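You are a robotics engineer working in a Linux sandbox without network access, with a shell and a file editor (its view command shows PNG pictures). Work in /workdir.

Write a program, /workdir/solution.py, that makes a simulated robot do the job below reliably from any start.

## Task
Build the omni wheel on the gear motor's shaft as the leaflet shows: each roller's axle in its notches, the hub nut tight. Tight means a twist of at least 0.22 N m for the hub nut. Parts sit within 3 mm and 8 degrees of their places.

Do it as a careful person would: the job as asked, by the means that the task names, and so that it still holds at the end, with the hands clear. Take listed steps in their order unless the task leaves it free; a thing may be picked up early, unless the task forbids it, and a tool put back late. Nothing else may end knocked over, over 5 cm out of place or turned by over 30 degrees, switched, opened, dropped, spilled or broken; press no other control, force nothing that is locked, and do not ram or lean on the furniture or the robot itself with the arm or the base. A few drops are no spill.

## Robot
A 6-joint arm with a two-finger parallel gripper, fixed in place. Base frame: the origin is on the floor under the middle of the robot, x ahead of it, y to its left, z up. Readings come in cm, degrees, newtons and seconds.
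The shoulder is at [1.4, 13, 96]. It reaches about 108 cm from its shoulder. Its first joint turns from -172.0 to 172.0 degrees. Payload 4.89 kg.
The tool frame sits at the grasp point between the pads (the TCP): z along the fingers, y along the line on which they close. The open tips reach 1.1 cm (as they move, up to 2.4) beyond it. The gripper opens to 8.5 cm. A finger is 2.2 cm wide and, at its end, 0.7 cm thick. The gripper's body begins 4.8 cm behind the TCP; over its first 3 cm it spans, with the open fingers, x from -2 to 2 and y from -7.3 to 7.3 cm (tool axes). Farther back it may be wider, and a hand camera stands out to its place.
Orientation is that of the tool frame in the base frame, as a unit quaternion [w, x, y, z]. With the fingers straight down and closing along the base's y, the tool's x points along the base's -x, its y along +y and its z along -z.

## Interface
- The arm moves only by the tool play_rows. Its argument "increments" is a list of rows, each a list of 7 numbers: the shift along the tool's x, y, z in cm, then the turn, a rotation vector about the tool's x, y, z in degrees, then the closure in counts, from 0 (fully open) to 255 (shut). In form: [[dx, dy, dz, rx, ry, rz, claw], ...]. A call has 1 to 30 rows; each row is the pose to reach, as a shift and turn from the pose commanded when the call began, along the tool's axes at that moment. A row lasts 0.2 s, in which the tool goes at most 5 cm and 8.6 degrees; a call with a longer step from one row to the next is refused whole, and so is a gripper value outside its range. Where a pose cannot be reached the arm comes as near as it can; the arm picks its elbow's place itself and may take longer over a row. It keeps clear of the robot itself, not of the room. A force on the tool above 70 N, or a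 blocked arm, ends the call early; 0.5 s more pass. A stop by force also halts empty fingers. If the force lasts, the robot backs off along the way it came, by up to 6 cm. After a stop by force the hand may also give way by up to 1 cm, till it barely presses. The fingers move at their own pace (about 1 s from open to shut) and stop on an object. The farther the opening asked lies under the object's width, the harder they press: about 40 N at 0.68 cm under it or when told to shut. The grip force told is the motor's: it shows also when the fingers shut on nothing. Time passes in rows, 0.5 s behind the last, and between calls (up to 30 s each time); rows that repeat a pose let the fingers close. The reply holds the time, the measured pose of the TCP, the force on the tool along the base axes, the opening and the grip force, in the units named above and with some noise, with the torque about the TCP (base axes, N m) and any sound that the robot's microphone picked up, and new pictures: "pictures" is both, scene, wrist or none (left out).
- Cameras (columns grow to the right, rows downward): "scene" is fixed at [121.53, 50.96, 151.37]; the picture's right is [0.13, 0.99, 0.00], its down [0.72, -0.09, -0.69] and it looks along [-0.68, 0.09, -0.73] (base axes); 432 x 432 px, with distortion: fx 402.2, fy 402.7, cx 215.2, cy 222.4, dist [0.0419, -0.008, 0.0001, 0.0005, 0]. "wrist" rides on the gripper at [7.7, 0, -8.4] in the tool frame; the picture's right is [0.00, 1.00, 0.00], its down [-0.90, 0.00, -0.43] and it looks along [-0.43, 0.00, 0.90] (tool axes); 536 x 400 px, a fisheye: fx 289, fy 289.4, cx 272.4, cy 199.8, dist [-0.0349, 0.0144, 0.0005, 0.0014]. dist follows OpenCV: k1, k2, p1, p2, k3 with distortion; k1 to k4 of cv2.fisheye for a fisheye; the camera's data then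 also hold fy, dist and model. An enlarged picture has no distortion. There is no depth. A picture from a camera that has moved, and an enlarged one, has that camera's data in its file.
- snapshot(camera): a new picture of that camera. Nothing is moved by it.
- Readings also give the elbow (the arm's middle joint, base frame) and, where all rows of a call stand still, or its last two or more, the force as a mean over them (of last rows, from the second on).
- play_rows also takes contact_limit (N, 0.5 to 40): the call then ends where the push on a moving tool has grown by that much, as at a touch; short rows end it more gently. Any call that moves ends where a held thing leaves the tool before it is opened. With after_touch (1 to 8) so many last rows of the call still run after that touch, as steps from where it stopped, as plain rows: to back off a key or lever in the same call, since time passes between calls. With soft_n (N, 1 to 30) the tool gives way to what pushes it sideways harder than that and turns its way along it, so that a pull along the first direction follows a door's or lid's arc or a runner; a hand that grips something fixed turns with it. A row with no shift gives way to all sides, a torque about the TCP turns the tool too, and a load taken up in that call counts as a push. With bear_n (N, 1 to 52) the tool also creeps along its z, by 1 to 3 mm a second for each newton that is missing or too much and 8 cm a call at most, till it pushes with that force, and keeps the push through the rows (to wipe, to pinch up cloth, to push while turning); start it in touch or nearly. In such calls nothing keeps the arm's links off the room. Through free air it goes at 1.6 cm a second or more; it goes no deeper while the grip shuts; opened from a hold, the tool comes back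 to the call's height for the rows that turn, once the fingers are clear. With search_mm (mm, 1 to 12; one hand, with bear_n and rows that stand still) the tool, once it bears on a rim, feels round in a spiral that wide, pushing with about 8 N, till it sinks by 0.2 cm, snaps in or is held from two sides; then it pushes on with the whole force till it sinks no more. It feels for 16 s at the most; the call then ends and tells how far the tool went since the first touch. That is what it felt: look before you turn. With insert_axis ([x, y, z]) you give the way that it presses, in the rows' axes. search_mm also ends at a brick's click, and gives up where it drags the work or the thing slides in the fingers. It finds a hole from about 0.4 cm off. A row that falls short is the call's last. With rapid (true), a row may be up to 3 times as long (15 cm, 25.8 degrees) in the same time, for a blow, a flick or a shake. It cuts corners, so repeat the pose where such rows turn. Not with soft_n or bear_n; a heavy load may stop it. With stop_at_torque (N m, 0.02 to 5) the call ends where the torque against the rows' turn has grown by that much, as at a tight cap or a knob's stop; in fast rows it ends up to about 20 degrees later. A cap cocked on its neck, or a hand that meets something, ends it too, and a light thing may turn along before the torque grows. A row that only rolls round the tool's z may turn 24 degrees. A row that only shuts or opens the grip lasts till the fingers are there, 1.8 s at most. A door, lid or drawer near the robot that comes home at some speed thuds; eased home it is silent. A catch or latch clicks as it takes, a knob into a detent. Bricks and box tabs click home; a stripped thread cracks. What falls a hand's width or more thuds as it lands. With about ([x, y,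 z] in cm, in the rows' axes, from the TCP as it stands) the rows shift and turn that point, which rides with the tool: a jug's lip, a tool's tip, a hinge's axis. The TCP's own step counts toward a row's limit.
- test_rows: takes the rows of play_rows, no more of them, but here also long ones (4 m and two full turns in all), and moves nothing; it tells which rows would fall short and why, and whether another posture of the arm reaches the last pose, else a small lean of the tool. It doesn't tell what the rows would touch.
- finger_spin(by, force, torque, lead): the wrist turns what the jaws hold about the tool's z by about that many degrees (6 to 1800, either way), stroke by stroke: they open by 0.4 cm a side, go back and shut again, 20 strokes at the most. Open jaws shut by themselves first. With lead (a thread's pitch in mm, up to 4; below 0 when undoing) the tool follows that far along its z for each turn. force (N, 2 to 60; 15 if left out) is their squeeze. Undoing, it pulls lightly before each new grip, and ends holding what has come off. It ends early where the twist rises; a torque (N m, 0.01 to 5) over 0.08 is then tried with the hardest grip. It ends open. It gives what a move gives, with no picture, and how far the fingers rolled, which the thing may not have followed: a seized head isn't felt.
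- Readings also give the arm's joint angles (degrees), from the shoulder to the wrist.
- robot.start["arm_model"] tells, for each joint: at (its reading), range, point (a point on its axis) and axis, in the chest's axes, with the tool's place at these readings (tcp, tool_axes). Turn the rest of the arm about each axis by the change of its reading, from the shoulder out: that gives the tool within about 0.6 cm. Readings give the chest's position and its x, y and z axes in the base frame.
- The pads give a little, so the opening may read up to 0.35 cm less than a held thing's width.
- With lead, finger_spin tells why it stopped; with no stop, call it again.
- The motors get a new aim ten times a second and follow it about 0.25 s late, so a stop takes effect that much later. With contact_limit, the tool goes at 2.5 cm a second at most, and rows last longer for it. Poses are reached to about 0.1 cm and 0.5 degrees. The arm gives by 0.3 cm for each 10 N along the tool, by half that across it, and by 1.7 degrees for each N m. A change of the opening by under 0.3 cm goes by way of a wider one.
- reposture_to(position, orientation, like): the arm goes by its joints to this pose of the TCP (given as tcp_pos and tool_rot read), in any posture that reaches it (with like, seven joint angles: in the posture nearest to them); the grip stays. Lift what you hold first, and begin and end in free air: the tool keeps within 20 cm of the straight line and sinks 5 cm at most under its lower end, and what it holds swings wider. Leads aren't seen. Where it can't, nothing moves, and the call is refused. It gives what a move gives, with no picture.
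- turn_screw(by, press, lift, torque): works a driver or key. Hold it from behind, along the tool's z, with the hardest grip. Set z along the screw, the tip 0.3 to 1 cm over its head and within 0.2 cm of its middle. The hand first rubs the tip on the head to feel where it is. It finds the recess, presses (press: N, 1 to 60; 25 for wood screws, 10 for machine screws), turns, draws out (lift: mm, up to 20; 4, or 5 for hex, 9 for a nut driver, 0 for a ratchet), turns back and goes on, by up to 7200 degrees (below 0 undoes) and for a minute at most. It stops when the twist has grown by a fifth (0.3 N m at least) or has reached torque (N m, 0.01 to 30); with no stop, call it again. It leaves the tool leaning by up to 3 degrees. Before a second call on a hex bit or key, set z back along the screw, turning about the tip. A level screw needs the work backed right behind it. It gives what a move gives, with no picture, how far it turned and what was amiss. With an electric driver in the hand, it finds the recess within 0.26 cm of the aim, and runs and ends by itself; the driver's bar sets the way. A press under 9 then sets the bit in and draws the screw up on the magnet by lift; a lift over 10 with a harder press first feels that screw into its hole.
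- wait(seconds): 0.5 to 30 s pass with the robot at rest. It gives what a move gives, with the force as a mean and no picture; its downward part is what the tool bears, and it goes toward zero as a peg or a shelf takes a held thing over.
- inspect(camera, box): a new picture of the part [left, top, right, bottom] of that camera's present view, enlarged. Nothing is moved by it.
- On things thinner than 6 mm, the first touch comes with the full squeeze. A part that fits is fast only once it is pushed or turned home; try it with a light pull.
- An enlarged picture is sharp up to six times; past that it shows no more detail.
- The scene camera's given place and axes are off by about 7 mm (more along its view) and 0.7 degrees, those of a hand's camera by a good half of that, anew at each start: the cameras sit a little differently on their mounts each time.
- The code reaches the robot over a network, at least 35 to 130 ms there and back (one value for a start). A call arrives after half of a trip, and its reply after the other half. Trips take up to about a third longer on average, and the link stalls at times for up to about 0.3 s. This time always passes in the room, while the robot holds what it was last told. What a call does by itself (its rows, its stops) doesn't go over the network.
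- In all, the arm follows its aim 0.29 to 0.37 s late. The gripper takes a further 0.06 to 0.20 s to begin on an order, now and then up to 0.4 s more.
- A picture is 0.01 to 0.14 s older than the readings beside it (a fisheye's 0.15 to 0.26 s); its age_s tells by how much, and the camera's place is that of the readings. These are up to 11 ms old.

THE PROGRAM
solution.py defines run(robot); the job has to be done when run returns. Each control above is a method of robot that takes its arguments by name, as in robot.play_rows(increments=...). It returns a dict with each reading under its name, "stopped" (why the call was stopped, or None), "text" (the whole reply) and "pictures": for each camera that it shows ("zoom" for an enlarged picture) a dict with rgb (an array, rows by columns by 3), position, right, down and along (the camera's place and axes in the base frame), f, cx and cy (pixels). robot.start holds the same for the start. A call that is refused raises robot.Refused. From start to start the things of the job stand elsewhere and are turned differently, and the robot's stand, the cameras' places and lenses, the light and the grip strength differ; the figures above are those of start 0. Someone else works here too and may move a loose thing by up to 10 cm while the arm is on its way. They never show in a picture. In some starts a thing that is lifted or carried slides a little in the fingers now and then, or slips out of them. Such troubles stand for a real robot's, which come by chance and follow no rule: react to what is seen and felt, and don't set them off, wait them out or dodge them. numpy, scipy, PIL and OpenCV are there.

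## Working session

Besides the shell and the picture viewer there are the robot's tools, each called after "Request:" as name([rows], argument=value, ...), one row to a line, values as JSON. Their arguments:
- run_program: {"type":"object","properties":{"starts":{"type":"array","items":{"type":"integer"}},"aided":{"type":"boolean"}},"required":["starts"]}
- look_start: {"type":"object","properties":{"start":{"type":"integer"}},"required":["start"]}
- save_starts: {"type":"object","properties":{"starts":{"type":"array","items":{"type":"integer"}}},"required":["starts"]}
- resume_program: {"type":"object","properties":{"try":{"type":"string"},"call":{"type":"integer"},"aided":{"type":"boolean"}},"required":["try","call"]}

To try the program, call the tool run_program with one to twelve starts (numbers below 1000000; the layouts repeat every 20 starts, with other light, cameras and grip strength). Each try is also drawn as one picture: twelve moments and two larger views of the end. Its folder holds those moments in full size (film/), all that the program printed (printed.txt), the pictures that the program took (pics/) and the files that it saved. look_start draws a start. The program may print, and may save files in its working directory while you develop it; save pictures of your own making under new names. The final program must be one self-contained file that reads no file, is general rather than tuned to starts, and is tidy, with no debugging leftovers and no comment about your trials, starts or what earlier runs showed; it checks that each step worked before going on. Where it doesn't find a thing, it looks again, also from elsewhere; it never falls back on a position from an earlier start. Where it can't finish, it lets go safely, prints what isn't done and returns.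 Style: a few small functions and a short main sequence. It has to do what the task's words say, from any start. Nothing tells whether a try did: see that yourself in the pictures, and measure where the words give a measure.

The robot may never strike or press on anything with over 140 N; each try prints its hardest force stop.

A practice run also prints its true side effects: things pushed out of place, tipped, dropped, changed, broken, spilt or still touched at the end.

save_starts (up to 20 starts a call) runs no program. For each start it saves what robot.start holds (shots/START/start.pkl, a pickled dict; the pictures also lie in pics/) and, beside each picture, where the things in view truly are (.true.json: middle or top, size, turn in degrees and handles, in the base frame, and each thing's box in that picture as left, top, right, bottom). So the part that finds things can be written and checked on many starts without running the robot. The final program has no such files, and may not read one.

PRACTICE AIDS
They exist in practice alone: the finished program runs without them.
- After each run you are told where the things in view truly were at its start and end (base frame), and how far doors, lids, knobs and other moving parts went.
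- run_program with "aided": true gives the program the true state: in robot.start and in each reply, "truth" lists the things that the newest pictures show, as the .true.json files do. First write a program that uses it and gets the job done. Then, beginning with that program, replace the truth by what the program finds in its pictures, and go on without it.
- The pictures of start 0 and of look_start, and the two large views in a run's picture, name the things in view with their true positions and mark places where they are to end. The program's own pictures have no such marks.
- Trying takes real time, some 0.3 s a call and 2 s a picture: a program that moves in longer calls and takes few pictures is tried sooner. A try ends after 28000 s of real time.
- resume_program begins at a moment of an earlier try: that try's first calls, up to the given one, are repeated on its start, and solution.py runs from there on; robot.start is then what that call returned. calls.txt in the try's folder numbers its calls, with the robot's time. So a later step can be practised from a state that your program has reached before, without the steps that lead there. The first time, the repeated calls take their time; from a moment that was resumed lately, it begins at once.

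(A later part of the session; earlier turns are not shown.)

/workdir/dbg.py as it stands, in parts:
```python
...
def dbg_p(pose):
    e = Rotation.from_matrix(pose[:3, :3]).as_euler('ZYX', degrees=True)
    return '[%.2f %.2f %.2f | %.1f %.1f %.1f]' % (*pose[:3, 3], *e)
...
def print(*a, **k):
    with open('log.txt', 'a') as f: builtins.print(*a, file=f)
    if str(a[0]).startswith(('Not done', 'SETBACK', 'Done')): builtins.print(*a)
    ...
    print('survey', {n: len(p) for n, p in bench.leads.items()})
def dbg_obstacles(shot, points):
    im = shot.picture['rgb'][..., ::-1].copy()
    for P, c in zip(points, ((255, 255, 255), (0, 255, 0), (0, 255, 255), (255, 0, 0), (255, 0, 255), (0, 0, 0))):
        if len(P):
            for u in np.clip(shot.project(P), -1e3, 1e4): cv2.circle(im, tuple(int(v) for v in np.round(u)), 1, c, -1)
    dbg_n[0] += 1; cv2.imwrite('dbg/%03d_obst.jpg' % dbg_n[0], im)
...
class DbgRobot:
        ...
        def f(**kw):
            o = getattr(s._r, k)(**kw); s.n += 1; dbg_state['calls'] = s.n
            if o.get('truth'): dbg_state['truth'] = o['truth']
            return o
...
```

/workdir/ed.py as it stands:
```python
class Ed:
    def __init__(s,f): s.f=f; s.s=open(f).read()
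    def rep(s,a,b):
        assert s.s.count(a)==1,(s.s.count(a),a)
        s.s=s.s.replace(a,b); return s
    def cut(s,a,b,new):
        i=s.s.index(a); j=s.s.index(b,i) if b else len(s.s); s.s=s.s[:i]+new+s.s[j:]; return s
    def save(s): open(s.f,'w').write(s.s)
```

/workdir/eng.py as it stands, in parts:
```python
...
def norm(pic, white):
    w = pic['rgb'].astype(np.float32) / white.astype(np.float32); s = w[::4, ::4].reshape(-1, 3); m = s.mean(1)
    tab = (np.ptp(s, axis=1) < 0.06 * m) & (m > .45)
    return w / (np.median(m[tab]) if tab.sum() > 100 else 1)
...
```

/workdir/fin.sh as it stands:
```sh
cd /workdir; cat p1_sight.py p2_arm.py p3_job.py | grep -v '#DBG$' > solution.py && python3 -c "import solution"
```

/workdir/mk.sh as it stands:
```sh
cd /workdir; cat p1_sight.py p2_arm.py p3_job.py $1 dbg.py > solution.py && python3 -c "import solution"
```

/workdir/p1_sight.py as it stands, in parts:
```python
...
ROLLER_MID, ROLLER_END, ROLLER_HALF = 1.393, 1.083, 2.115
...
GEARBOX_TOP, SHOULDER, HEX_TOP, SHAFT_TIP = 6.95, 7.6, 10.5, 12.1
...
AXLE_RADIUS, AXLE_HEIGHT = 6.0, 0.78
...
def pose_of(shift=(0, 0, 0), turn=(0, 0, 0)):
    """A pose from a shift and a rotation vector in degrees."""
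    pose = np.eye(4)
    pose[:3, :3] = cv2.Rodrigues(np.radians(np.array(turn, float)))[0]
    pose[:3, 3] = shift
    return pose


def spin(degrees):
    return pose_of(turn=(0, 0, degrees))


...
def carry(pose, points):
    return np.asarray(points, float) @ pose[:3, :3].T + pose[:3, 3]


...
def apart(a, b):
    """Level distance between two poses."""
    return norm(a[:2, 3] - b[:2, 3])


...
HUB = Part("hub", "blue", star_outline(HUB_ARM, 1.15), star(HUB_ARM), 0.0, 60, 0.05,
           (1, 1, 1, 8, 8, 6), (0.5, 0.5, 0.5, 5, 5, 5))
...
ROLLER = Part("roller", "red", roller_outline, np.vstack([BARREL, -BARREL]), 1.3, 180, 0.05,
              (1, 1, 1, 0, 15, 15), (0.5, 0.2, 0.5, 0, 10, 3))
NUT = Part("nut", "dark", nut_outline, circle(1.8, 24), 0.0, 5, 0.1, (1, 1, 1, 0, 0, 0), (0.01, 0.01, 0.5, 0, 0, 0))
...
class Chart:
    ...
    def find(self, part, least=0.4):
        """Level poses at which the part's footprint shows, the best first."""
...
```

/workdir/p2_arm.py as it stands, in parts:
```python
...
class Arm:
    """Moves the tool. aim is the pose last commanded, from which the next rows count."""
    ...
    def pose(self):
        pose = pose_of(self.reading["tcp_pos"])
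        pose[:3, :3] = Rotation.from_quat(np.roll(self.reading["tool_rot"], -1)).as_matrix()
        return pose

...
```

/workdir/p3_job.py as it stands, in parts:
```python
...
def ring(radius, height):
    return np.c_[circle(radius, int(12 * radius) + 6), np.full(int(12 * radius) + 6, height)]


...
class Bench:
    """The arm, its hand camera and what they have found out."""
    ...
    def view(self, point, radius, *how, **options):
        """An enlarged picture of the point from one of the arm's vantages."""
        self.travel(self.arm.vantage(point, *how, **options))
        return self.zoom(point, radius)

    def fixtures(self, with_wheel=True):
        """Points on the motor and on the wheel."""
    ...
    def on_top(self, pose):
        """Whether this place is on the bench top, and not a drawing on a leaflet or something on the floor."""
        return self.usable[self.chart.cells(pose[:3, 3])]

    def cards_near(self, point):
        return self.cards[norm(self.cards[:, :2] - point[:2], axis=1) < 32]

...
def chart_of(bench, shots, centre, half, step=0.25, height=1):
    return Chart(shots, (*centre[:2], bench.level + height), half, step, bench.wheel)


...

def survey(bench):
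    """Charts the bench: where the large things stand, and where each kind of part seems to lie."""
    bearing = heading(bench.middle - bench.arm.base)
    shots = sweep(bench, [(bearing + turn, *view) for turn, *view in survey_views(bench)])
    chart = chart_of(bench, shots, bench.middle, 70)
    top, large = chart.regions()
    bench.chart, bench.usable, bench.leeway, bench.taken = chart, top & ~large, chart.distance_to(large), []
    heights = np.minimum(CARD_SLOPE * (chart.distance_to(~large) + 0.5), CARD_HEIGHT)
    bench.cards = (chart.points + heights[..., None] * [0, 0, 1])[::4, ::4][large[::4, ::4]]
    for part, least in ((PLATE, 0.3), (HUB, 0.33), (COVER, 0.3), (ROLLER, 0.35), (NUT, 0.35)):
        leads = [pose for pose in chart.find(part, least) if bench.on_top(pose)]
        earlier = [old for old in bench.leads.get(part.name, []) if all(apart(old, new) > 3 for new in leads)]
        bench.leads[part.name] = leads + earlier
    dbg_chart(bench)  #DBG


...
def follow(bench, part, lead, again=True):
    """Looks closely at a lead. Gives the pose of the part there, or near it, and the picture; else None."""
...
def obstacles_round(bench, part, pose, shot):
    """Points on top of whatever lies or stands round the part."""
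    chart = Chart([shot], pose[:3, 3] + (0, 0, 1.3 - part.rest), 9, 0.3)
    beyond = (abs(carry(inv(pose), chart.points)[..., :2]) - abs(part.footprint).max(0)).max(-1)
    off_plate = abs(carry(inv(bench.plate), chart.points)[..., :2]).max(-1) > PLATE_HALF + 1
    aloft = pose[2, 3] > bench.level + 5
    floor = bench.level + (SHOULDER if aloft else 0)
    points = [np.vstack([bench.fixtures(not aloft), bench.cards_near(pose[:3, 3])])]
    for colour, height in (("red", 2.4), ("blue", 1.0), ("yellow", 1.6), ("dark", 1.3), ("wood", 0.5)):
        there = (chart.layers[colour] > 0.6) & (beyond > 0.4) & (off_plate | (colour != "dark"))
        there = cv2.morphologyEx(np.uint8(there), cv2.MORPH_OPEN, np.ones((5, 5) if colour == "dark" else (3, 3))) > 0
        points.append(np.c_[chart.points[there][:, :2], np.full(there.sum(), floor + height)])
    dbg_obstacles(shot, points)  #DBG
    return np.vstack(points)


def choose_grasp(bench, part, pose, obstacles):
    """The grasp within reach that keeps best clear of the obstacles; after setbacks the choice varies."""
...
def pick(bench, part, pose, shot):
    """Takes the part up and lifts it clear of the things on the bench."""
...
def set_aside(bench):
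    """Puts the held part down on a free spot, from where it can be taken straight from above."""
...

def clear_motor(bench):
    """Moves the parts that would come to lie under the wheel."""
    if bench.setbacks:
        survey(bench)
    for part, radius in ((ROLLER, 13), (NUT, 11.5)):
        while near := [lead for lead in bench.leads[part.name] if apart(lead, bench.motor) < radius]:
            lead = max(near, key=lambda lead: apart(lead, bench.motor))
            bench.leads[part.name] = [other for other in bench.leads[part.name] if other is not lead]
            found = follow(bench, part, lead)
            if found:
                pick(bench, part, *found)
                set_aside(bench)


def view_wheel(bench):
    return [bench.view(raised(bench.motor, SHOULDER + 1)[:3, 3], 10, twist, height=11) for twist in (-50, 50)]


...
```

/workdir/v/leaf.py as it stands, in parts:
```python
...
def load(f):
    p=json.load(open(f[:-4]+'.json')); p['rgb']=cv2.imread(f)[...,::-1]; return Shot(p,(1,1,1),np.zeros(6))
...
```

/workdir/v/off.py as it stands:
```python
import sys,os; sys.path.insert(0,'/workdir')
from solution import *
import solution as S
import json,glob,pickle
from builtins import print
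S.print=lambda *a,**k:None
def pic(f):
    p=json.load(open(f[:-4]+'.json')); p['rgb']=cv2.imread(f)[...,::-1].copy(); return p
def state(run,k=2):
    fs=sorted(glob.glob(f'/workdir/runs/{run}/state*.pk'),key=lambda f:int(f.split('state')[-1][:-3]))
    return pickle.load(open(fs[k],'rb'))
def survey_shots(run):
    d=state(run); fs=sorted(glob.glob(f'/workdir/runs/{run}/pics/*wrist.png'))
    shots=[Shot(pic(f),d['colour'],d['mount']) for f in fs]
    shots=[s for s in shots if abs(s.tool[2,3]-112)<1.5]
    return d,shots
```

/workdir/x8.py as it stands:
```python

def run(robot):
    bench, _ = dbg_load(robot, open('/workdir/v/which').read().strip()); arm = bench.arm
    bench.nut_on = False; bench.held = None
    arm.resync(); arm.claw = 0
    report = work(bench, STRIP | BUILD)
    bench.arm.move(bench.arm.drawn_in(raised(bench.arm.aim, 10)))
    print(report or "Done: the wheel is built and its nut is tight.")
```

```bash
cd /workdir && python3 - <<'EOF'
from ed import Ed
e=Ed('p3_job.py')
e.rep('''def survey(bench):
''','''def note_leads(bench, chart, part, least):
    """Puts the places at which the chart shows this kind of part before the earlier leads."""
    leads = [pose for pose in chart.find(part, least) if bench.on_top(pose)]
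    earlier = [old for old in bench.leads.get(part.name, []) if all(apart(old, new) > 3 for new in leads)]
    bench.leads[part.name] = leads + earlier


def survey(bench):
''')
e.rep('''(ROLLER, 0.35), (NUT, 0.35)):
        leads = [pose for pose in chart.find(part, least) if bench.on_top(pose)]
        earlier = [old for old in bench.leads.get(part.name, []) if all(apart(old, new) > 3 for new in leads)]
        bench.leads[part.name] = leads + earlier
''','''(ROLLER, 0.35), (NUT, 0.35)):
        note_leads(bench, chart, part, least)
''')
e.cut('def clear_motor(bench):','def view_wheel','''def move_away(bench, part, radius):
    """Sets aside the parts of this kind within the radius of the motor, the outer first. Tells if there was one."""
    leads, moved = sorted(bench.leads[part.name], key=lambda lead: -apart(lead, bench.motor)), False
    bench.leads[part.name] = [lead for lead in bench.leads[part.name] if apart(lead, bench.motor) >= radius]
    for lead in leads[len(bench.leads[part.name]):]:
        found = follow(bench, part, lead)
        if found and apart(found[0], bench.motor) < radius:
            pick(bench, part, *found)
            set_aside(bench)
            moved = True
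        elif found:
            bench.leads[part.name].append(found[0])
    return moved


def clear_motor(bench):
    """Moves the parts that would come to lie under the wheel, till a look from both sides shows no more."""
    if bench.setbacks:
        survey(bench)
    foot = bench.motor[:3, 3]
    for _ in range(3):
        for twist in (-100, 100):
            chart = chart_of(bench, [bench.view(foot, 16, twist)], foot, 14)
            note_leads(bench, chart, ROLLER, 0.35)
            note_leads(bench, chart, NUT, 0.45)
            dbg_near(bench, chart)  #DBG
        if not move_away(bench, ROLLER, 13) | move_away(bench, NUT, 11.5):
            return


''')
e.rep('''    """Points on top of whatever lies or stands round the part."""
    chart''','''    """Points on top of whatever lies or stands round the part."""
    aloft = pose[2, 3] > bench.level + 5
    points = [np.vstack([bench.fixtures(not aloft), bench.cards_near(pose[:3, 3])])]
    if aloft and part is ROLLER and bench.wheel is not None:
        arms = carry(bench.wheel, HUB.outline(np.array([0, 0, 1e3]))[0])
        rollers = carry(bench.wheel, ring(AXLE_RADIUS, AXLE_HEIGHT + ROLLER_MID))
        return np.vstack([*points, arms, rollers[norm(rollers - pose[:3, 3], axis=1) > 3.5]])
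    chart''')
e.rep('''    aloft = pose[2, 3] > bench.level + 5
    floor = bench.level + (SHOULDER if aloft else 0)
    points = [np.vstack([bench.fixtures(not aloft), bench.cards_near(pose[:3, 3])])]
''','''    floor = bench.level + (SHOULDER if aloft else 0)
''')
e.save()
s=open('dbg.py').read()
s=s.replace("def dbg_obstacles(","def dbg_near(bench, chart): print('near', {n: [round(apart(p, bench.motor), 1) for p in bench.leads[n] if apart(p, bench.motor) < 16] for n in ('roller', 'nut')}, 'seen %.2f' % chart.seen.mean())\ndef dbg_obstacles(")
open('dbg.py','w').write(s)
EOF
sh mk.sh; cat > v/w8.py <<'EOF'
from off import *
import types
S.log=lambda *a: print(*[dbg_p(x) if isinstance(x,np.ndarray) else np.round(x,2) if isinstance(x,float) else x for x in a])
for run in ('023_start37','023_start28'):
    fs=sorted(glob.glob(f'/workdir/runs/{run}/state*.pk'),key=lambda f:int(f.split('state')[-1][:-3])); d=pickle.load(open(fs[-1],'rb'))
    b=Bench.__new__(Bench); b.__dict__.update(d); b.arm=Arm.__new__(Arm); b.arm.base=d['base']; b.setbacks=0
    for k in range(0,6,1):
        p=b.wheel @ spin(30 + 60 * k) @ pose_of((AXLE_RADIUS, 0, AXLE_HEIGHT), (0, 0, 90))
        choose_grasp(b,ROLLER,p,obstacles_round(b,ROLLER,p,None))
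EOF
cd v; python3 w8.py; grep -E "STEP|saved" ../runs/023_start28/log.txt | tail -4
```

```text
grasp 2.32 [-0.00 -0.38 1.79 | 180.0 0.0 -12.0] 3.8 0.25
grasp 2.36 [-0.00 -0.38 1.79 | 180.0 0.0 -12.0] 3.8 0.25
grasp 2.47 [0.00 -0.38 1.79 | 0.0 0.0 12.0] 3.8 0.25
grasp 2.31 [0.00 -0.38 1.79 | 0.0 0.0 12.0] 3.8 0.25
grasp 2.88 [0.00 0.00 1.40 | 0.0 0.0 0.0] 3.8 0.1
grasp 2.98 [0.00 0.00 1.40 | 180.0 0.0 0.0] 3.8 0.1
grasp 2.36 [0.00 -0.38 1.79 | 0.0 0.0 12.0] 3.8 0.25
grasp 3.01 [0.00 0.00 1.40 | 180.0 0.0 0.0] 3.8 0.1
grasp 2.32 [-0.00 -0.38 1.79 | 180.0 0.0 -12.0] 3.8 0.25
grasp 2.35 [-0.00 -0.38 1.79 | 180.0 0.0 -12.0] 3.8 0.25
grasp 2.5 [0.00 -0.38 1.79 | 0.0 0.0 12.0] 3.8 0.25
grasp 2.31 [0.00 -0.38 1.79 | 0.0 0.0 12.0] 3.8 0.25
saved 373 cover
STEP mount_nut 386
saved 386 None
saved 402 nut
```

```bash
cd /workdir && echo /workdir/runs/023_start28/state386.pk > v/which; sh mk.sh x8.py
```

```text
(no output)
```

Request:
resume_program(try="023_start28", call=386)

```text
start 28: the program ran to its end; ended at 1789 s after 588 calls; force stops 0; side effects: none; picture: runs/031_start28/film.png
truly, at the start (base frame, cm): notched hub middle [38.0, 68.6, 75.5], turned -86.0 degrees; hub cover middle [76.7, 64.0, 74.9], turned 171.0 degrees; roller middle [32.6, 52.6, 75.3], turned 155.0 degrees; roller middle [58.0, 45.2, 76.1], turned 34.0 degrees; roller middle [50.8, 59.2, 75.4], turned 83.0 degrees; roller middle [42.9, 49.9, 76.2], turned -142.0 degrees; roller middle [60.9, 56.8, 75.9], turned -86.0 degrees; roller middle [91.9, 56.2, 75.3], turned 109.0 degrees; hub nut middle [57.0, 74.8, 74.8], turned -29.0 degrees; roller board middle [57.8, 48.5, 74.5], turned 2.0 degrees
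truly, at the end (base frame, cm): notched hub middle [58.0, 61.8, 83.1], turned -120.0 degrees; hub cover middle [58.0, 61.8, 83.7], turned 180.0 degrees; roller middle [60.9, 56.5, 82.4], turned 120.0 degrees; roller middle [64.0, 61.8, 82.4], turned 0.0 degrees; roller middle [55.1, 67.0, 82.4], turned 120.0 degrees; roller middle [52.0, 61.7, 82.4], turned 0.0 degrees; roller middle [60.9, 66.9, 82.4], turned -120.0 degrees; roller middle [54.9, 56.7, 82.4], turned 60.0 degrees; hub nut middle [58.0, 61.8, 85.5], turned -68.0 degrees; roller board middle [57.9, 48.5, 74.5], turned 2.0 degrees; leaflet middle [60.6, 90.9, 87.3], turned 5.0 degrees; laser scanner middle [24.5, 67.8, 75.9], turned 0.0 degrees; thumb nut middle [23.5, 58.8, 74.8], turned -90.0 degrees
SETBACK mount_rollers row 6: the held thing left the tool; the command 824
Done: the wheel is built and its nut is tight.
```

```bash
cd /workdir && sh fin.sh && cp solution.py sol_final_v3.py && wc -l solution.py && awk 'length>120' solution.py | wc -l && grep -cE "dbg|DBG|truth" solution.py; python3 -m pyflakes solution.py 2>&1 | head; python3 -c "import ast;ast.parse(open('solution.py').read())"
```

```text
1228 solution.py
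0
0
python3.13: No module named pyflakes
```

```bash
cd /workdir && sed -n 1,430p solution.py
```

```text
"""Builds the omni wheel on the gear motor: hub, six rollers, cover, nut.

Lengths are in cm. A pose is a 4 x 4 matrix in the base frame.
"""
from collections import namedtuple
from contextlib import suppress
from dataclasses import make_dataclass
from itertools import product

import cv2
import numpy as np
from numpy.linalg import inv, norm
from scipy.spatial.transform import Rotation

# The kit. Heights on the motor count from the bench top, those on the wheel from the hub's underside.
HUB_ARM = [(2.876, 0.42), (5.332, 0.422), (6.993, 1.364), (7.219, 0.595)]
COVER_ARM = [(2.872, 0.418), (5.487, 0.418), (6.935, 1.252), (7.13, 0.58)]
ROLLER_MID, ROLLER_END, ROLLER_HALF = 1.393, 1.083, 2.115
PLATE_HALF, GEARBOX_RADIUS, NUT_RADIUS, NUT_WIDTH = 5.0, 1.85, 1.735, 3.55
GEARBOX_TOP, SHOULDER, HEX_TOP, SHAFT_TIP = 6.95, 7.6, 10.5, 12.1
ARMS_TOP, COVER_HEIGHT = 1.2, 1.9
AXLE_RADIUS, AXLE_HEIGHT = 6.0, 0.78
THREAD, PITCH_MM, TIGHT_NM = 0.7, 1.25, 0.22

# The robot.
UPPER_ARM, FOREARM, SIDE_STEP, WRIST, HAND = 42.5, 39.2, 13.4, 10.0, 24.2
CAMERA_AT, CAMERA_TILT = (7.69, 0.0, -8.42), 25.5
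BENCH_BELOW_CHEST = 22.0
OPEN = 8.53

# Heights over the bench of the empty hand and of a carried part's underside; the hand's distance before a grasp.
TRAVEL, CARRY, OVER_SHAFT, READY = 17.0, 4.5, SHAFT_TIP + 1.2, 6.0
# Something large on the bench is taken for a card that rises so steeply from its edge, to this height.
CARD_SLOPE, CARD_HEIGHT = 2.0, 28.0
TRIES = 7


class Setback(Exception):
    """A step did not work out and has to be begun anew."""


# ---------------------------------------------------------------- geometry

def pose_of(shift=(0, 0, 0), turn=(0, 0, 0)):
    """A pose from a shift and a rotation vector in degrees."""
    pose = np.eye(4)
    pose[:3, :3] = cv2.Rodrigues(np.radians(np.array(turn, float)))[0]
    pose[:3, 3] = shift
    return pose


def spin(degrees):
    return pose_of(turn=(0, 0, degrees))


def raised(pose, height):
    return pose_of((0, 0, height)) @ pose


def turn_of(pose):
    return Rotation.from_matrix(pose[:3, :3]).as_rotvec(degrees=True)


def carry(pose, points):
    return np.asarray(points, float) @ pose[:3, :3].T + pose[:3, 3]


def unit(v):
    return v / (norm(v, axis=-1, keepdims=True) + 1e-12)


def heading(v):
    return np.degrees(np.arctan2(v[1], v[0]))


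def toward(degrees):
    return np.array([np.cos(np.radians(degrees)), np.sin(np.radians(degrees)), 0.0])


def slant(axis):
    """Degrees between an axis and straight up."""
    return np.degrees(np.arccos(np.clip(axis[2], -1, 1)))


def apart(a, b):
    """Level distance between two poses."""
    return norm(a[:2, 3] - b[:2, 3])


def circle(radius, count):
    angles = np.arange(count) * 2 * np.pi / count
    return radius * np.c_[np.cos(angles), np.sin(angles)]


def star(half_arm):
    arm = np.vstack([np.array(half_arm) * [1, -1], half_arm[::-1]])
    return np.vstack([arm @ spin(60 * k)[:2, :2].T for k in range(6)])


# ---------------------------------------------------------------- outlines of the parts

def rim(polygon, height, eye, counts, near_side=False):
    """Points and tangents on a level polygon's edges, on those that face away from the eye or toward it."""
    points, tangents = [], []
    for i, (a, b) in enumerate(zip(polygon, np.roll(polygon, -1, 0))):
        count = counts[i % len(counts)]
        points += [[*(a + (b - a) * (k + 1) / (count + 1)), height] for k in range(count)]
        tangents += [[*unit(b - a), 0]] * count
    points, tangents = np.array(points), np.array(tangents)
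    facing = np.cross(unit(eye - points), tangents)[:, 2]
    keep = facing > 0.3 if near_side else facing < 0.05
    return points[keep], tangents[keep]


def star_outline(half_arm, height):
    return lambda eye: rim(star(half_arm), height, eye, [8, 4, 2, 3, 2, 4, 8, 7])


def gearbox_outline(eye):
    return rim(circle(GEARBOX_RADIUS, 96), GEARBOX_TOP, eye, [1])


def nut_outline(eye):
    top = rim(circle(NUT_RADIUS, 96), 1.57, eye, [1])
    foot = rim(circle(NUT_RADIUS, 96), 0.25, eye, [1], near_side=True)
    return np.vstack([top[0], foot[0]]), np.vstack([top[1], foot[1]])


def roller_outline(eye):
    """The barrel's silhouette; its axle lies along x."""
    bulge = (ROLLER_MID - ROLLER_END) / ROLLER_HALF ** 2
    along = np.tile(np.linspace(-0.92, 0.92, 24) * ROLLER_HALF, 2)
    radius = ROLLER_MID - bulge * along ** 2
    grazing = np.arccos(np.clip((radius - 2 * bulge * along * (eye[0] - along)) / norm(eye[1:]), -1, 1))
    angle = np.arctan2(eye[2], eye[1]) + grazing * np.repeat([1, -1], 24)
    points = [np.c_[along, radius * np.cos(angle), radius * np.sin(angle)]]
    tangents = [unit(np.cross(eye - points[0], np.c_[2 * bulge * along, np.cos(angle), np.sin(angle)]))]
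    ring = circle(1, 36)
    for end in (-1, 1):
        edge = np.c_[np.full(36, end * ROLLER_HALF), ROLLER_END * ring]
        sight = unit(eye - edge)
        side = (sight * np.c_[np.full(36, 2 * bulge * end * ROLLER_HALF), ring]).sum(1)
        face = sight[:, 0] * end
        keep = (side > 0.1) & (face < 0) | (side < -0.1) & (face > 0.3)
        points.append(edge[keep])
        tangents.append((np.c_[np.zeros(36), -ring[:, 1], ring[:, 0]] * np.sign(sight[:, :1]))[keep])
    return np.vstack(points), np.vstack(tangents)


# rest: height of the part's origin when it lies on the bench; period: degrees after which it looks the same;
# rough: how far its true edge may lie from the outline; slack and slide: how far it may be shifted and turned
# from where it is expected, on the bench and in the fingers.
Part = make_dataclass("Part", "name colour outline footprint rest period rough slack slide".split(), eq=False)
BARREL = np.array([(-2.1, -1.1), (-0.8, -1.4), (0.8, -1.4), (2.1, -1.1)])
SQUARE = np.array([(1, -1), (1, 1), (-1, 1), (-1, -1)])
HUB = Part("hub", "blue", star_outline(HUB_ARM, 1.15), star(HUB_ARM), 0.0, 60, 0.05,
           (1, 1, 1, 8, 8, 6), (0.5, 0.5, 0.5, 5, 5, 5))
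COVER = Part("cover", "yellow", star_outline(COVER_ARM, 0.46), star(COVER_ARM), 0.0, 60, 0.05, HUB.slack, HUB.slide)
ROLLER = Part("roller", "red", roller_outline, np.vstack([BARREL, -BARREL]), 1.3, 180, 0.05,
              (1, 1, 1, 0, 15, 15), (0.5, 0.2, 0.5, 0, 10, 3))
NUT = Part("nut", "dark", nut_outline, circle(1.8, 24), 0.0, 5, 0.1, (1, 1, 1, 0, 0, 0), (0.01, 0.01, 0.5, 0, 0, 0))
PLATE = Part("plate", "dark", None, PLATE_HALF * SQUARE, 0.0, 90, None, None, None)
GEARBOX = Part("gearbox", "bright", gearbox_outline, circle(GEARBOX_RADIUS, 24), 0.0, 5, 0.04, (1, 1, 0, 0, 0, 0), None)
STARS = (HUB, COVER)


# ---------------------------------------------------------------- pictures

CHART_COLOURS = ("blue", "red", "yellow", "dark", "wood", "bench")
CONTRAST = {"blue": (-1, 0, 1), "red": (1, -1.3, 0), "yellow": (0.5, 0.5, -1), "dark": (-0.3, -0.4, -0.3),
            "bright": (0, 0.5, 0.5)}


def ramp(x, zero, one):
    return np.clip((x - zero) / (one - zero), 0, 1)


def likeness(pixels, colour):
    """0 to 1 for each pixel; pixels are scaled so that the bench top reads (1, 1, 1)."""
    light = pixels.mean(-1) + 0.01
    r, g, b = np.moveaxis(pixels + 0.01, -1, 0) / (3 * light)
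    if colour == "blue":
        return ramp(b - r, 0.10, 0.28)
    if colour == "red":
        return ramp(r - g, 0.20, 0.38)
    if colour == "yellow":
        return ramp(g - b, 0.15, 0.27) * ramp(g, 0.3, 0.35)
    if colour == "dark":
        return ramp(light, 0.55, 0.35) * ramp(abs(r - b), 0.25, 0.15)
    if colour == "bright":
        return ramp(light * (g + b), 0.27, 0.42)
    if colour == "wood":
        return ramp(r - b, 0.12, 0.16) * ramp(r - b, 0.42, 0.34) * ramp(r - g, 0.28, 0.2)
    return ramp(g, 0.318, 0.326) * ramp(abs(r - b), 0.07, 0.04) * ramp(light, 0.4, 0.55)


class Shot:
    """A picture with its camera. mount is the error of the camera's given place: shift, then turn."""

    def __init__(self, picture, bench_colour, mount):
        self.picture, self.mount = picture, mount
        axes = np.array([picture["right"], picture["down"], picture["along"]]).T
        self.given = pose_of(picture["position"])
        self.given[:3, :3] = Rotation.from_matrix(axes).as_matrix()
        self.tool = self.given @ inv(pose_of(CAMERA_AT, (0, -CAMERA_TILT, 0)) @ spin(90))
        self.pixels = picture["rgb"].astype(np.float32) / np.float32(bench_colour)
        sample = self.pixels[::4, ::4].reshape(-1, 3)
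        light = sample.mean(1)
        bench = (np.ptp(sample, axis=1) < 0.06 * light) & (light > 0.45)
        if bench.sum() > 100:
            self.pixels /= np.median(light[bench])

    def camera(self, mount=None):
        mount = self.mount if mount is None else mount
        return self.given @ pose_of(mount[:3], mount[3:])

    def project(self, points, mount=None):
        pic = self.picture
        seen = carry(inv(self.camera(mount)), points)
        off = norm(seen[..., :2], axis=-1, keepdims=True) + 1e-9
        fisheye = pic.get("model") == "fisheye"
        bend = np.arctan2(off, seen[..., 2:]) if fisheye else off / np.maximum(seen[..., 2:], 1e-3)
        factors = list(pic.get("dist", ()))[:4 if fisheye else 2]
        bend = bend * (1 + sum(k * np.minimum(bend, 1.6) ** (2 * i + 2) for i, k in enumerate(factors)))
        return seen[..., :2] / off * bend * [pic["f"], pic.get("fy", pic["f"])] + [pic["cx"] - 0.5, pic["cy"] - 0.5]

    def sample(self, at):
        at = np.clip(at, -1e4, 1e4).astype(np.float32)
        return cv2.remap(self.pixels, at[..., 0], at[..., 1], cv2.INTER_LINEAR, borderMode=cv2.BORDER_REPLICATE)

    def inside(self, at, border=4):
        return ((at > border) & (at < np.array(self.pixels.shape[1::-1]) - 1 - border)).all(-1)

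    def clear(self, points):
        """Which points are in the picture and, in a hand camera's, not behind the open fingers."""
        good = self.inside(self.project(points))
        if self.picture.get("model") == "radial":
            return good
        seen = unit(carry(inv(self.camera()), points))
        between = (abs(seen[..., 0]) < 0.24) & (seen[..., 1] < 0.5)
        return good & (seen[..., 2] > 0.55) & ((seen[..., 1] < 0.11) | between)


class Chart:
    """The view from straight above onto a level plane, merged from several shots, colour by colour."""

    def __init__(self, shots, centre, half, step=0.25, wheel=None):
        ticks = np.arange(-half, half, step)
        x, y = np.meshgrid(centre[0] + ticks, centre[1] + ticks)
        self.points, self.step = np.dstack([x, y, np.full_like(x, centre[2])]), step
        self.layers = {colour: np.zeros(x.shape, np.float32) for colour in CHART_COLOURS}
        total = np.full(x.shape, 1e-6, np.float32)
        for shot in shots:
            sight = unit(shot.camera()[:3, 3] - self.points)
            weight = shot.clear(self.points) * sight[..., 2] ** 4
            if wheel is not None:
                passes = self.points + sight * (wheel[2, 3] + 1 - centre[2]) / sight[..., 2:]
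                weight *= norm(passes[..., :2] - wheel[:2, 3], axis=-1) > 8.2
            pixels = shot.sample(shot.project(self.points))
            total += weight
            for colour, layer in self.layers.items():
                layer += weight * likeness(pixels, colour)
        for layer in self.layers.values():
            layer /= total
        self.seen = total > 0.01

    def distance_to(self, mask):
        return cv2.distanceTransform(np.uint8(~mask), cv2.DIST_L2, 5) * self.step

    def cells(self, points):
        """Indices of the cells under these points."""
        at = np.clip((points[..., :2] - self.points[0, 0, :2]) / self.step, 0, len(self.points) - 1).astype(int)
        return at[..., 1], at[..., 0]

    def regions(self):
        """The bench top's extent, and where on it something large stands, such as the leaflet."""
        bare = self.distance_to(self.layers["bench"] < 0.6) > 1.5
        _, labels, sizes, _ = cv2.connectedComponentsWithStats(np.uint8(bare))
        large = np.isin(labels, np.flatnonzero(sizes[:, cv2.CC_STAT_AREA] * self.step ** 2 > 150)) & bare
        top = np.zeros(bare.shape, np.uint8)
        if large.any():
            cv2.fillConvexPoly(top, cv2.convexHull(cv2.findNonZero(np.uint8(large))), 1)
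        covered = (self.distance_to(bare) > 2) & self.seen
        core = (self.distance_to(~covered) > 7) & (self.distance_to(top == 0) > 3)
        return self.distance_to(top > 0) < 3, covered & (self.distance_to(core) < 10)

    def erase(self, part, pose):
        """Marks the place from which a part has been taken as bare."""
        near = norm(self.points[..., :2] - pose[:2, 3], axis=-1) < abs(part.footprint).max() + 1
        self.layers["bench"][self.distance_to(near & (self.layers[part.colour] > 0.2)) < 1] = 1

    def stencils(self, part, yaw):
        """The part's footprint and a band round it, each summing to one."""
        size = int(abs(part.footprint).max() * 1.45 / self.step) + int(1 / self.step)
        body = np.zeros((2 * size + 1,) * 2, np.uint8)
        corners = part.footprint @ spin(yaw)[:2, :2].T / self.step + size
        cv2.fillPoly(body, [np.int32(corners * 16)], 1, shift=4)
        gap = cv2.distanceTransform(1 - body, cv2.DIST_L2, 3) * self.step
        band = (gap > 0.3) & (gap < 1.1)
        return np.float32(body / body.sum()), np.float32(band / band.sum())

    def find(self, part, least=0.4):
        """Level poses at which the part's footprint shows, the best first."""
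        own = self.layers[part.colour]
        plain = self.layers["bench"] + self.layers["wood"]
        foreign = own + (0.6 if part.colour == "dark" else 0.1) * (1 - np.minimum(plain, 1))
        yaws = np.arange(0, part.period, 10 if part is ROLLER else 5)
        scores = np.array([cv2.filter2D(own, -1, body) - cv2.filter2D(foreign, -1, band)
                           for body, band in (self.stencils(part, yaw) for yaw in yaws)])
        score, found = scores.max(0), []
        while score.max() > least:
            at = np.unravel_index(score.argmax(), score.shape)
            found.append(pose_of(self.points[at], (0, 0, yaws[scores[(slice(None), *at)].argmax()])))
            local = carry(inv(found[-1]), self.points)[..., :2]
            score[(abs(local) < abs(part.footprint).max(0) + 0.9).all(-1)] = 0
        return found


def trace(shot, part, pose, reach):
    """Seeks the part's edge across its expected outline. Gives the points with a hit, the hits, their normals,
    the pixels per cm and how many points were tried."""
    eye = carry(inv(pose), shot.camera()[:3, 3])
    points, tangents = part.outline(eye)
    at = shot.project(carry(pose, points))
    run = unit(shot.project(carry(pose, points + 0.01 * tangents)) - at)
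    normals = np.c_[-run[:, 1], run[:, 0]]
    scale = shot.picture["f"] / norm(eye)
    span, k = max(3, int(reach * scale)), 4
    offsets = np.arange(-span - k, span + k + 1)
    profiles = shot.sample(at[:, None] + normals[:, None] * offsets[:, None])
    sums = np.cumsum(np.pad(likeness(profiles, part.colour), ((0, 0), (1, 0))), 1)
    i, rows = np.arange(k, len(offsets) - k), np.arange(len(points))
    steps = (sums[:, i] - sums[:, i - k] - sums[:, i + k + 1] + sums[:, i + 1]) / k
    best = np.argmax(steps - 0.15 * abs(offsets[i]) / span, 1)
    window = profiles[rows[:, None], best[:, None] + np.arange(2 * k + 1)] @ np.float32(CONTRAST[part.colour])
    fall = np.maximum(-np.diff(window), 0) ** 2
    hits = at + normals * (offsets[best] + fall @ (np.arange(2 * k) + 0.5) / (fall.sum(1) + 1e-9))[:, None]
    good = (steps[rows, best] > 0.55) & shot.inside(hits)
    return points[good], hits[good], normals[good], scale, max(shot.inside(at).sum(), len(points) / 2)


def fit(shots, part, guess, slack, reach=0.8, mount_slack=(0,) * 6):
    """The pose that lays the part's outline on its edges in all shots, the share of the outline that fits in
    the worst shot, and the camera's mount. slack: how far each of shift and turn may differ from the guess."""
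    start = np.r_[np.zeros(6), shots[0].mount]
    spread = np.r_[slack, mount_slack].astype(float)
    free, x = np.flatnonzero(spread), start.copy()

    def misses(x):
        pose = guess @ pose_of(x[:3], x[3:6])
        return [((shot.project(carry(pose, points), x[6:]) - hits) * normals).sum(1) / scale
                for shot, (points, hits, normals, scale, _) in zip(shots, marks)]

    for width in reach * np.array([1, 1, 0.6, 0.35, 0.2, 0.1, 0.07]):
        marks = [trace(shot, part, guess @ pose_of(x[:3], x[3:6]), max(width, 2 * part.rough)) for shot in shots]
        noise = max(width / 4, part.rough / 2.5)
        for _ in range(3):
            miss = np.concatenate(misses(x))
            slopes = np.array([np.concatenate(misses(x + 1e-3 * np.eye(12)[i])) - miss for i in free]) / 1e-3
            weights = 1 / (noise ** 2 + miss ** 2)
            x[free] -= np.linalg.solve(slopes * weights @ slopes.T + np.diag(spread[free] ** -2),
                                       slopes @ (weights * miss) + (x - start)[free] / spread[free] ** 2)
        if any(mount_slack):
            shots[0].mount[:] = x[6:]
    share = min((abs(miss) < part.rough).sum() / mark[4] for miss, mark in zip(misses(x), marks))
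    return guess @ pose_of(x[:3], x[3:6]), share


def hexagon_yaw(shots, centres):
    """The heading of a corner of the shaft's hexagon, from the directions of the edges on its top."""
    x, y = np.meshgrid(*[np.arange(-0.9, 0.9, 0.01)] * 2)
    band, total = (np.hypot(x, y) > 0.54) & (np.hypot(x, y) < 0.72), 0
    for shot, centre in zip(shots, centres):
        grey = cv2.GaussianBlur(shot.sample(shot.project(centre + np.dstack([x, y, 0 * x]))).mean(-1), (0, 0), 1.5)
        slope = cv2.Scharr(grey, -1, 1, 0) + 1j * cv2.Scharr(grey, -1, 0, 1)
        total += (abs(slope) ** 2 * np.exp(6j * np.angle(slope)))[band].sum()
    return np.degrees(np.angle(total)) / 6 + 30


# ---------------------------------------------------------------- the arm

FINGERS_DOWN = np.diag([-1.0, 1.0, -1.0, 1.0])


def tip(width):
    """How far the finger tips reach beyond the TCP at this opening."""
    return np.sqrt(5.75 ** 2 - (width / 2 - 0.57) ** 2) - 3.3


def backed(pose, distance):
    return pose @ pose_of((0, 0, -distance))


class Arm:
    """Moves the tool. aim is the pose last commanded, from which the next rows count."""

    def __init__(self, robot):
        self.robot, self.reading, self.claw = robot, robot.start, 0
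        self.base = np.add(robot.start["chest position"], robot.start["arm_model"]["point"][0])
        self.aim, self.trust = self.pose, 30

    @property
    def pose(self):
        pose = pose_of(self.reading["tcp_pos"])
        pose[:3, :3] = Rotation.from_quat(np.roll(self.reading["tool_rot"], -1)).as_matrix()
        return pose

    @property
    def width(self):
        return self.reading["width"]

    def polar(self, pose):
        """Bearing and radius from the arm's base, height, the tool's twist, and its lean outward and to the left."""
        offset = pose[:3, 3] - self.base
        local = spin(-heading(offset)) @ pose @ FINGERS_DOWN
        lean = -unit(local[:2, 2]) * slant(local[:3, 2])
        twist = heading((pose_of(turn=(-lean[1], lean[0], 0)) @ local)[:3, 0])
        return np.array([heading(offset), norm(offset[:2]), pose[2, 3], twist, *lean])

    def placed(self, bearing, radius, height, twist=0.0, out=0.0, left=0.0):
        return (pose_of((*self.base[:2], 0), (0, 0, bearing)) @ pose_of((radius, 0, height), (left, -out, 0))
                @ spin(twist) @ FINGERS_DOWN)

    def wrist(self, pose):
        """The forearm's end, the direction from there to the hand's side of the arm, and the last joint's angle."""
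        centre = pose[:3, 3] - HAND * pose[:3, 2] - self.base
        side = toward(heading(centre) - np.degrees(np.arcsin(min(1, SIDE_STEP / norm(centre[:2])))) + 90)
        link = unit(np.cross(pose[:3, 2], side))
        end = self.base + centre - WRIST * link - SIDE_STEP * side
        return end, side, heading((-link @ pose[:3, 0], link @ pose[:3, 1]))
```

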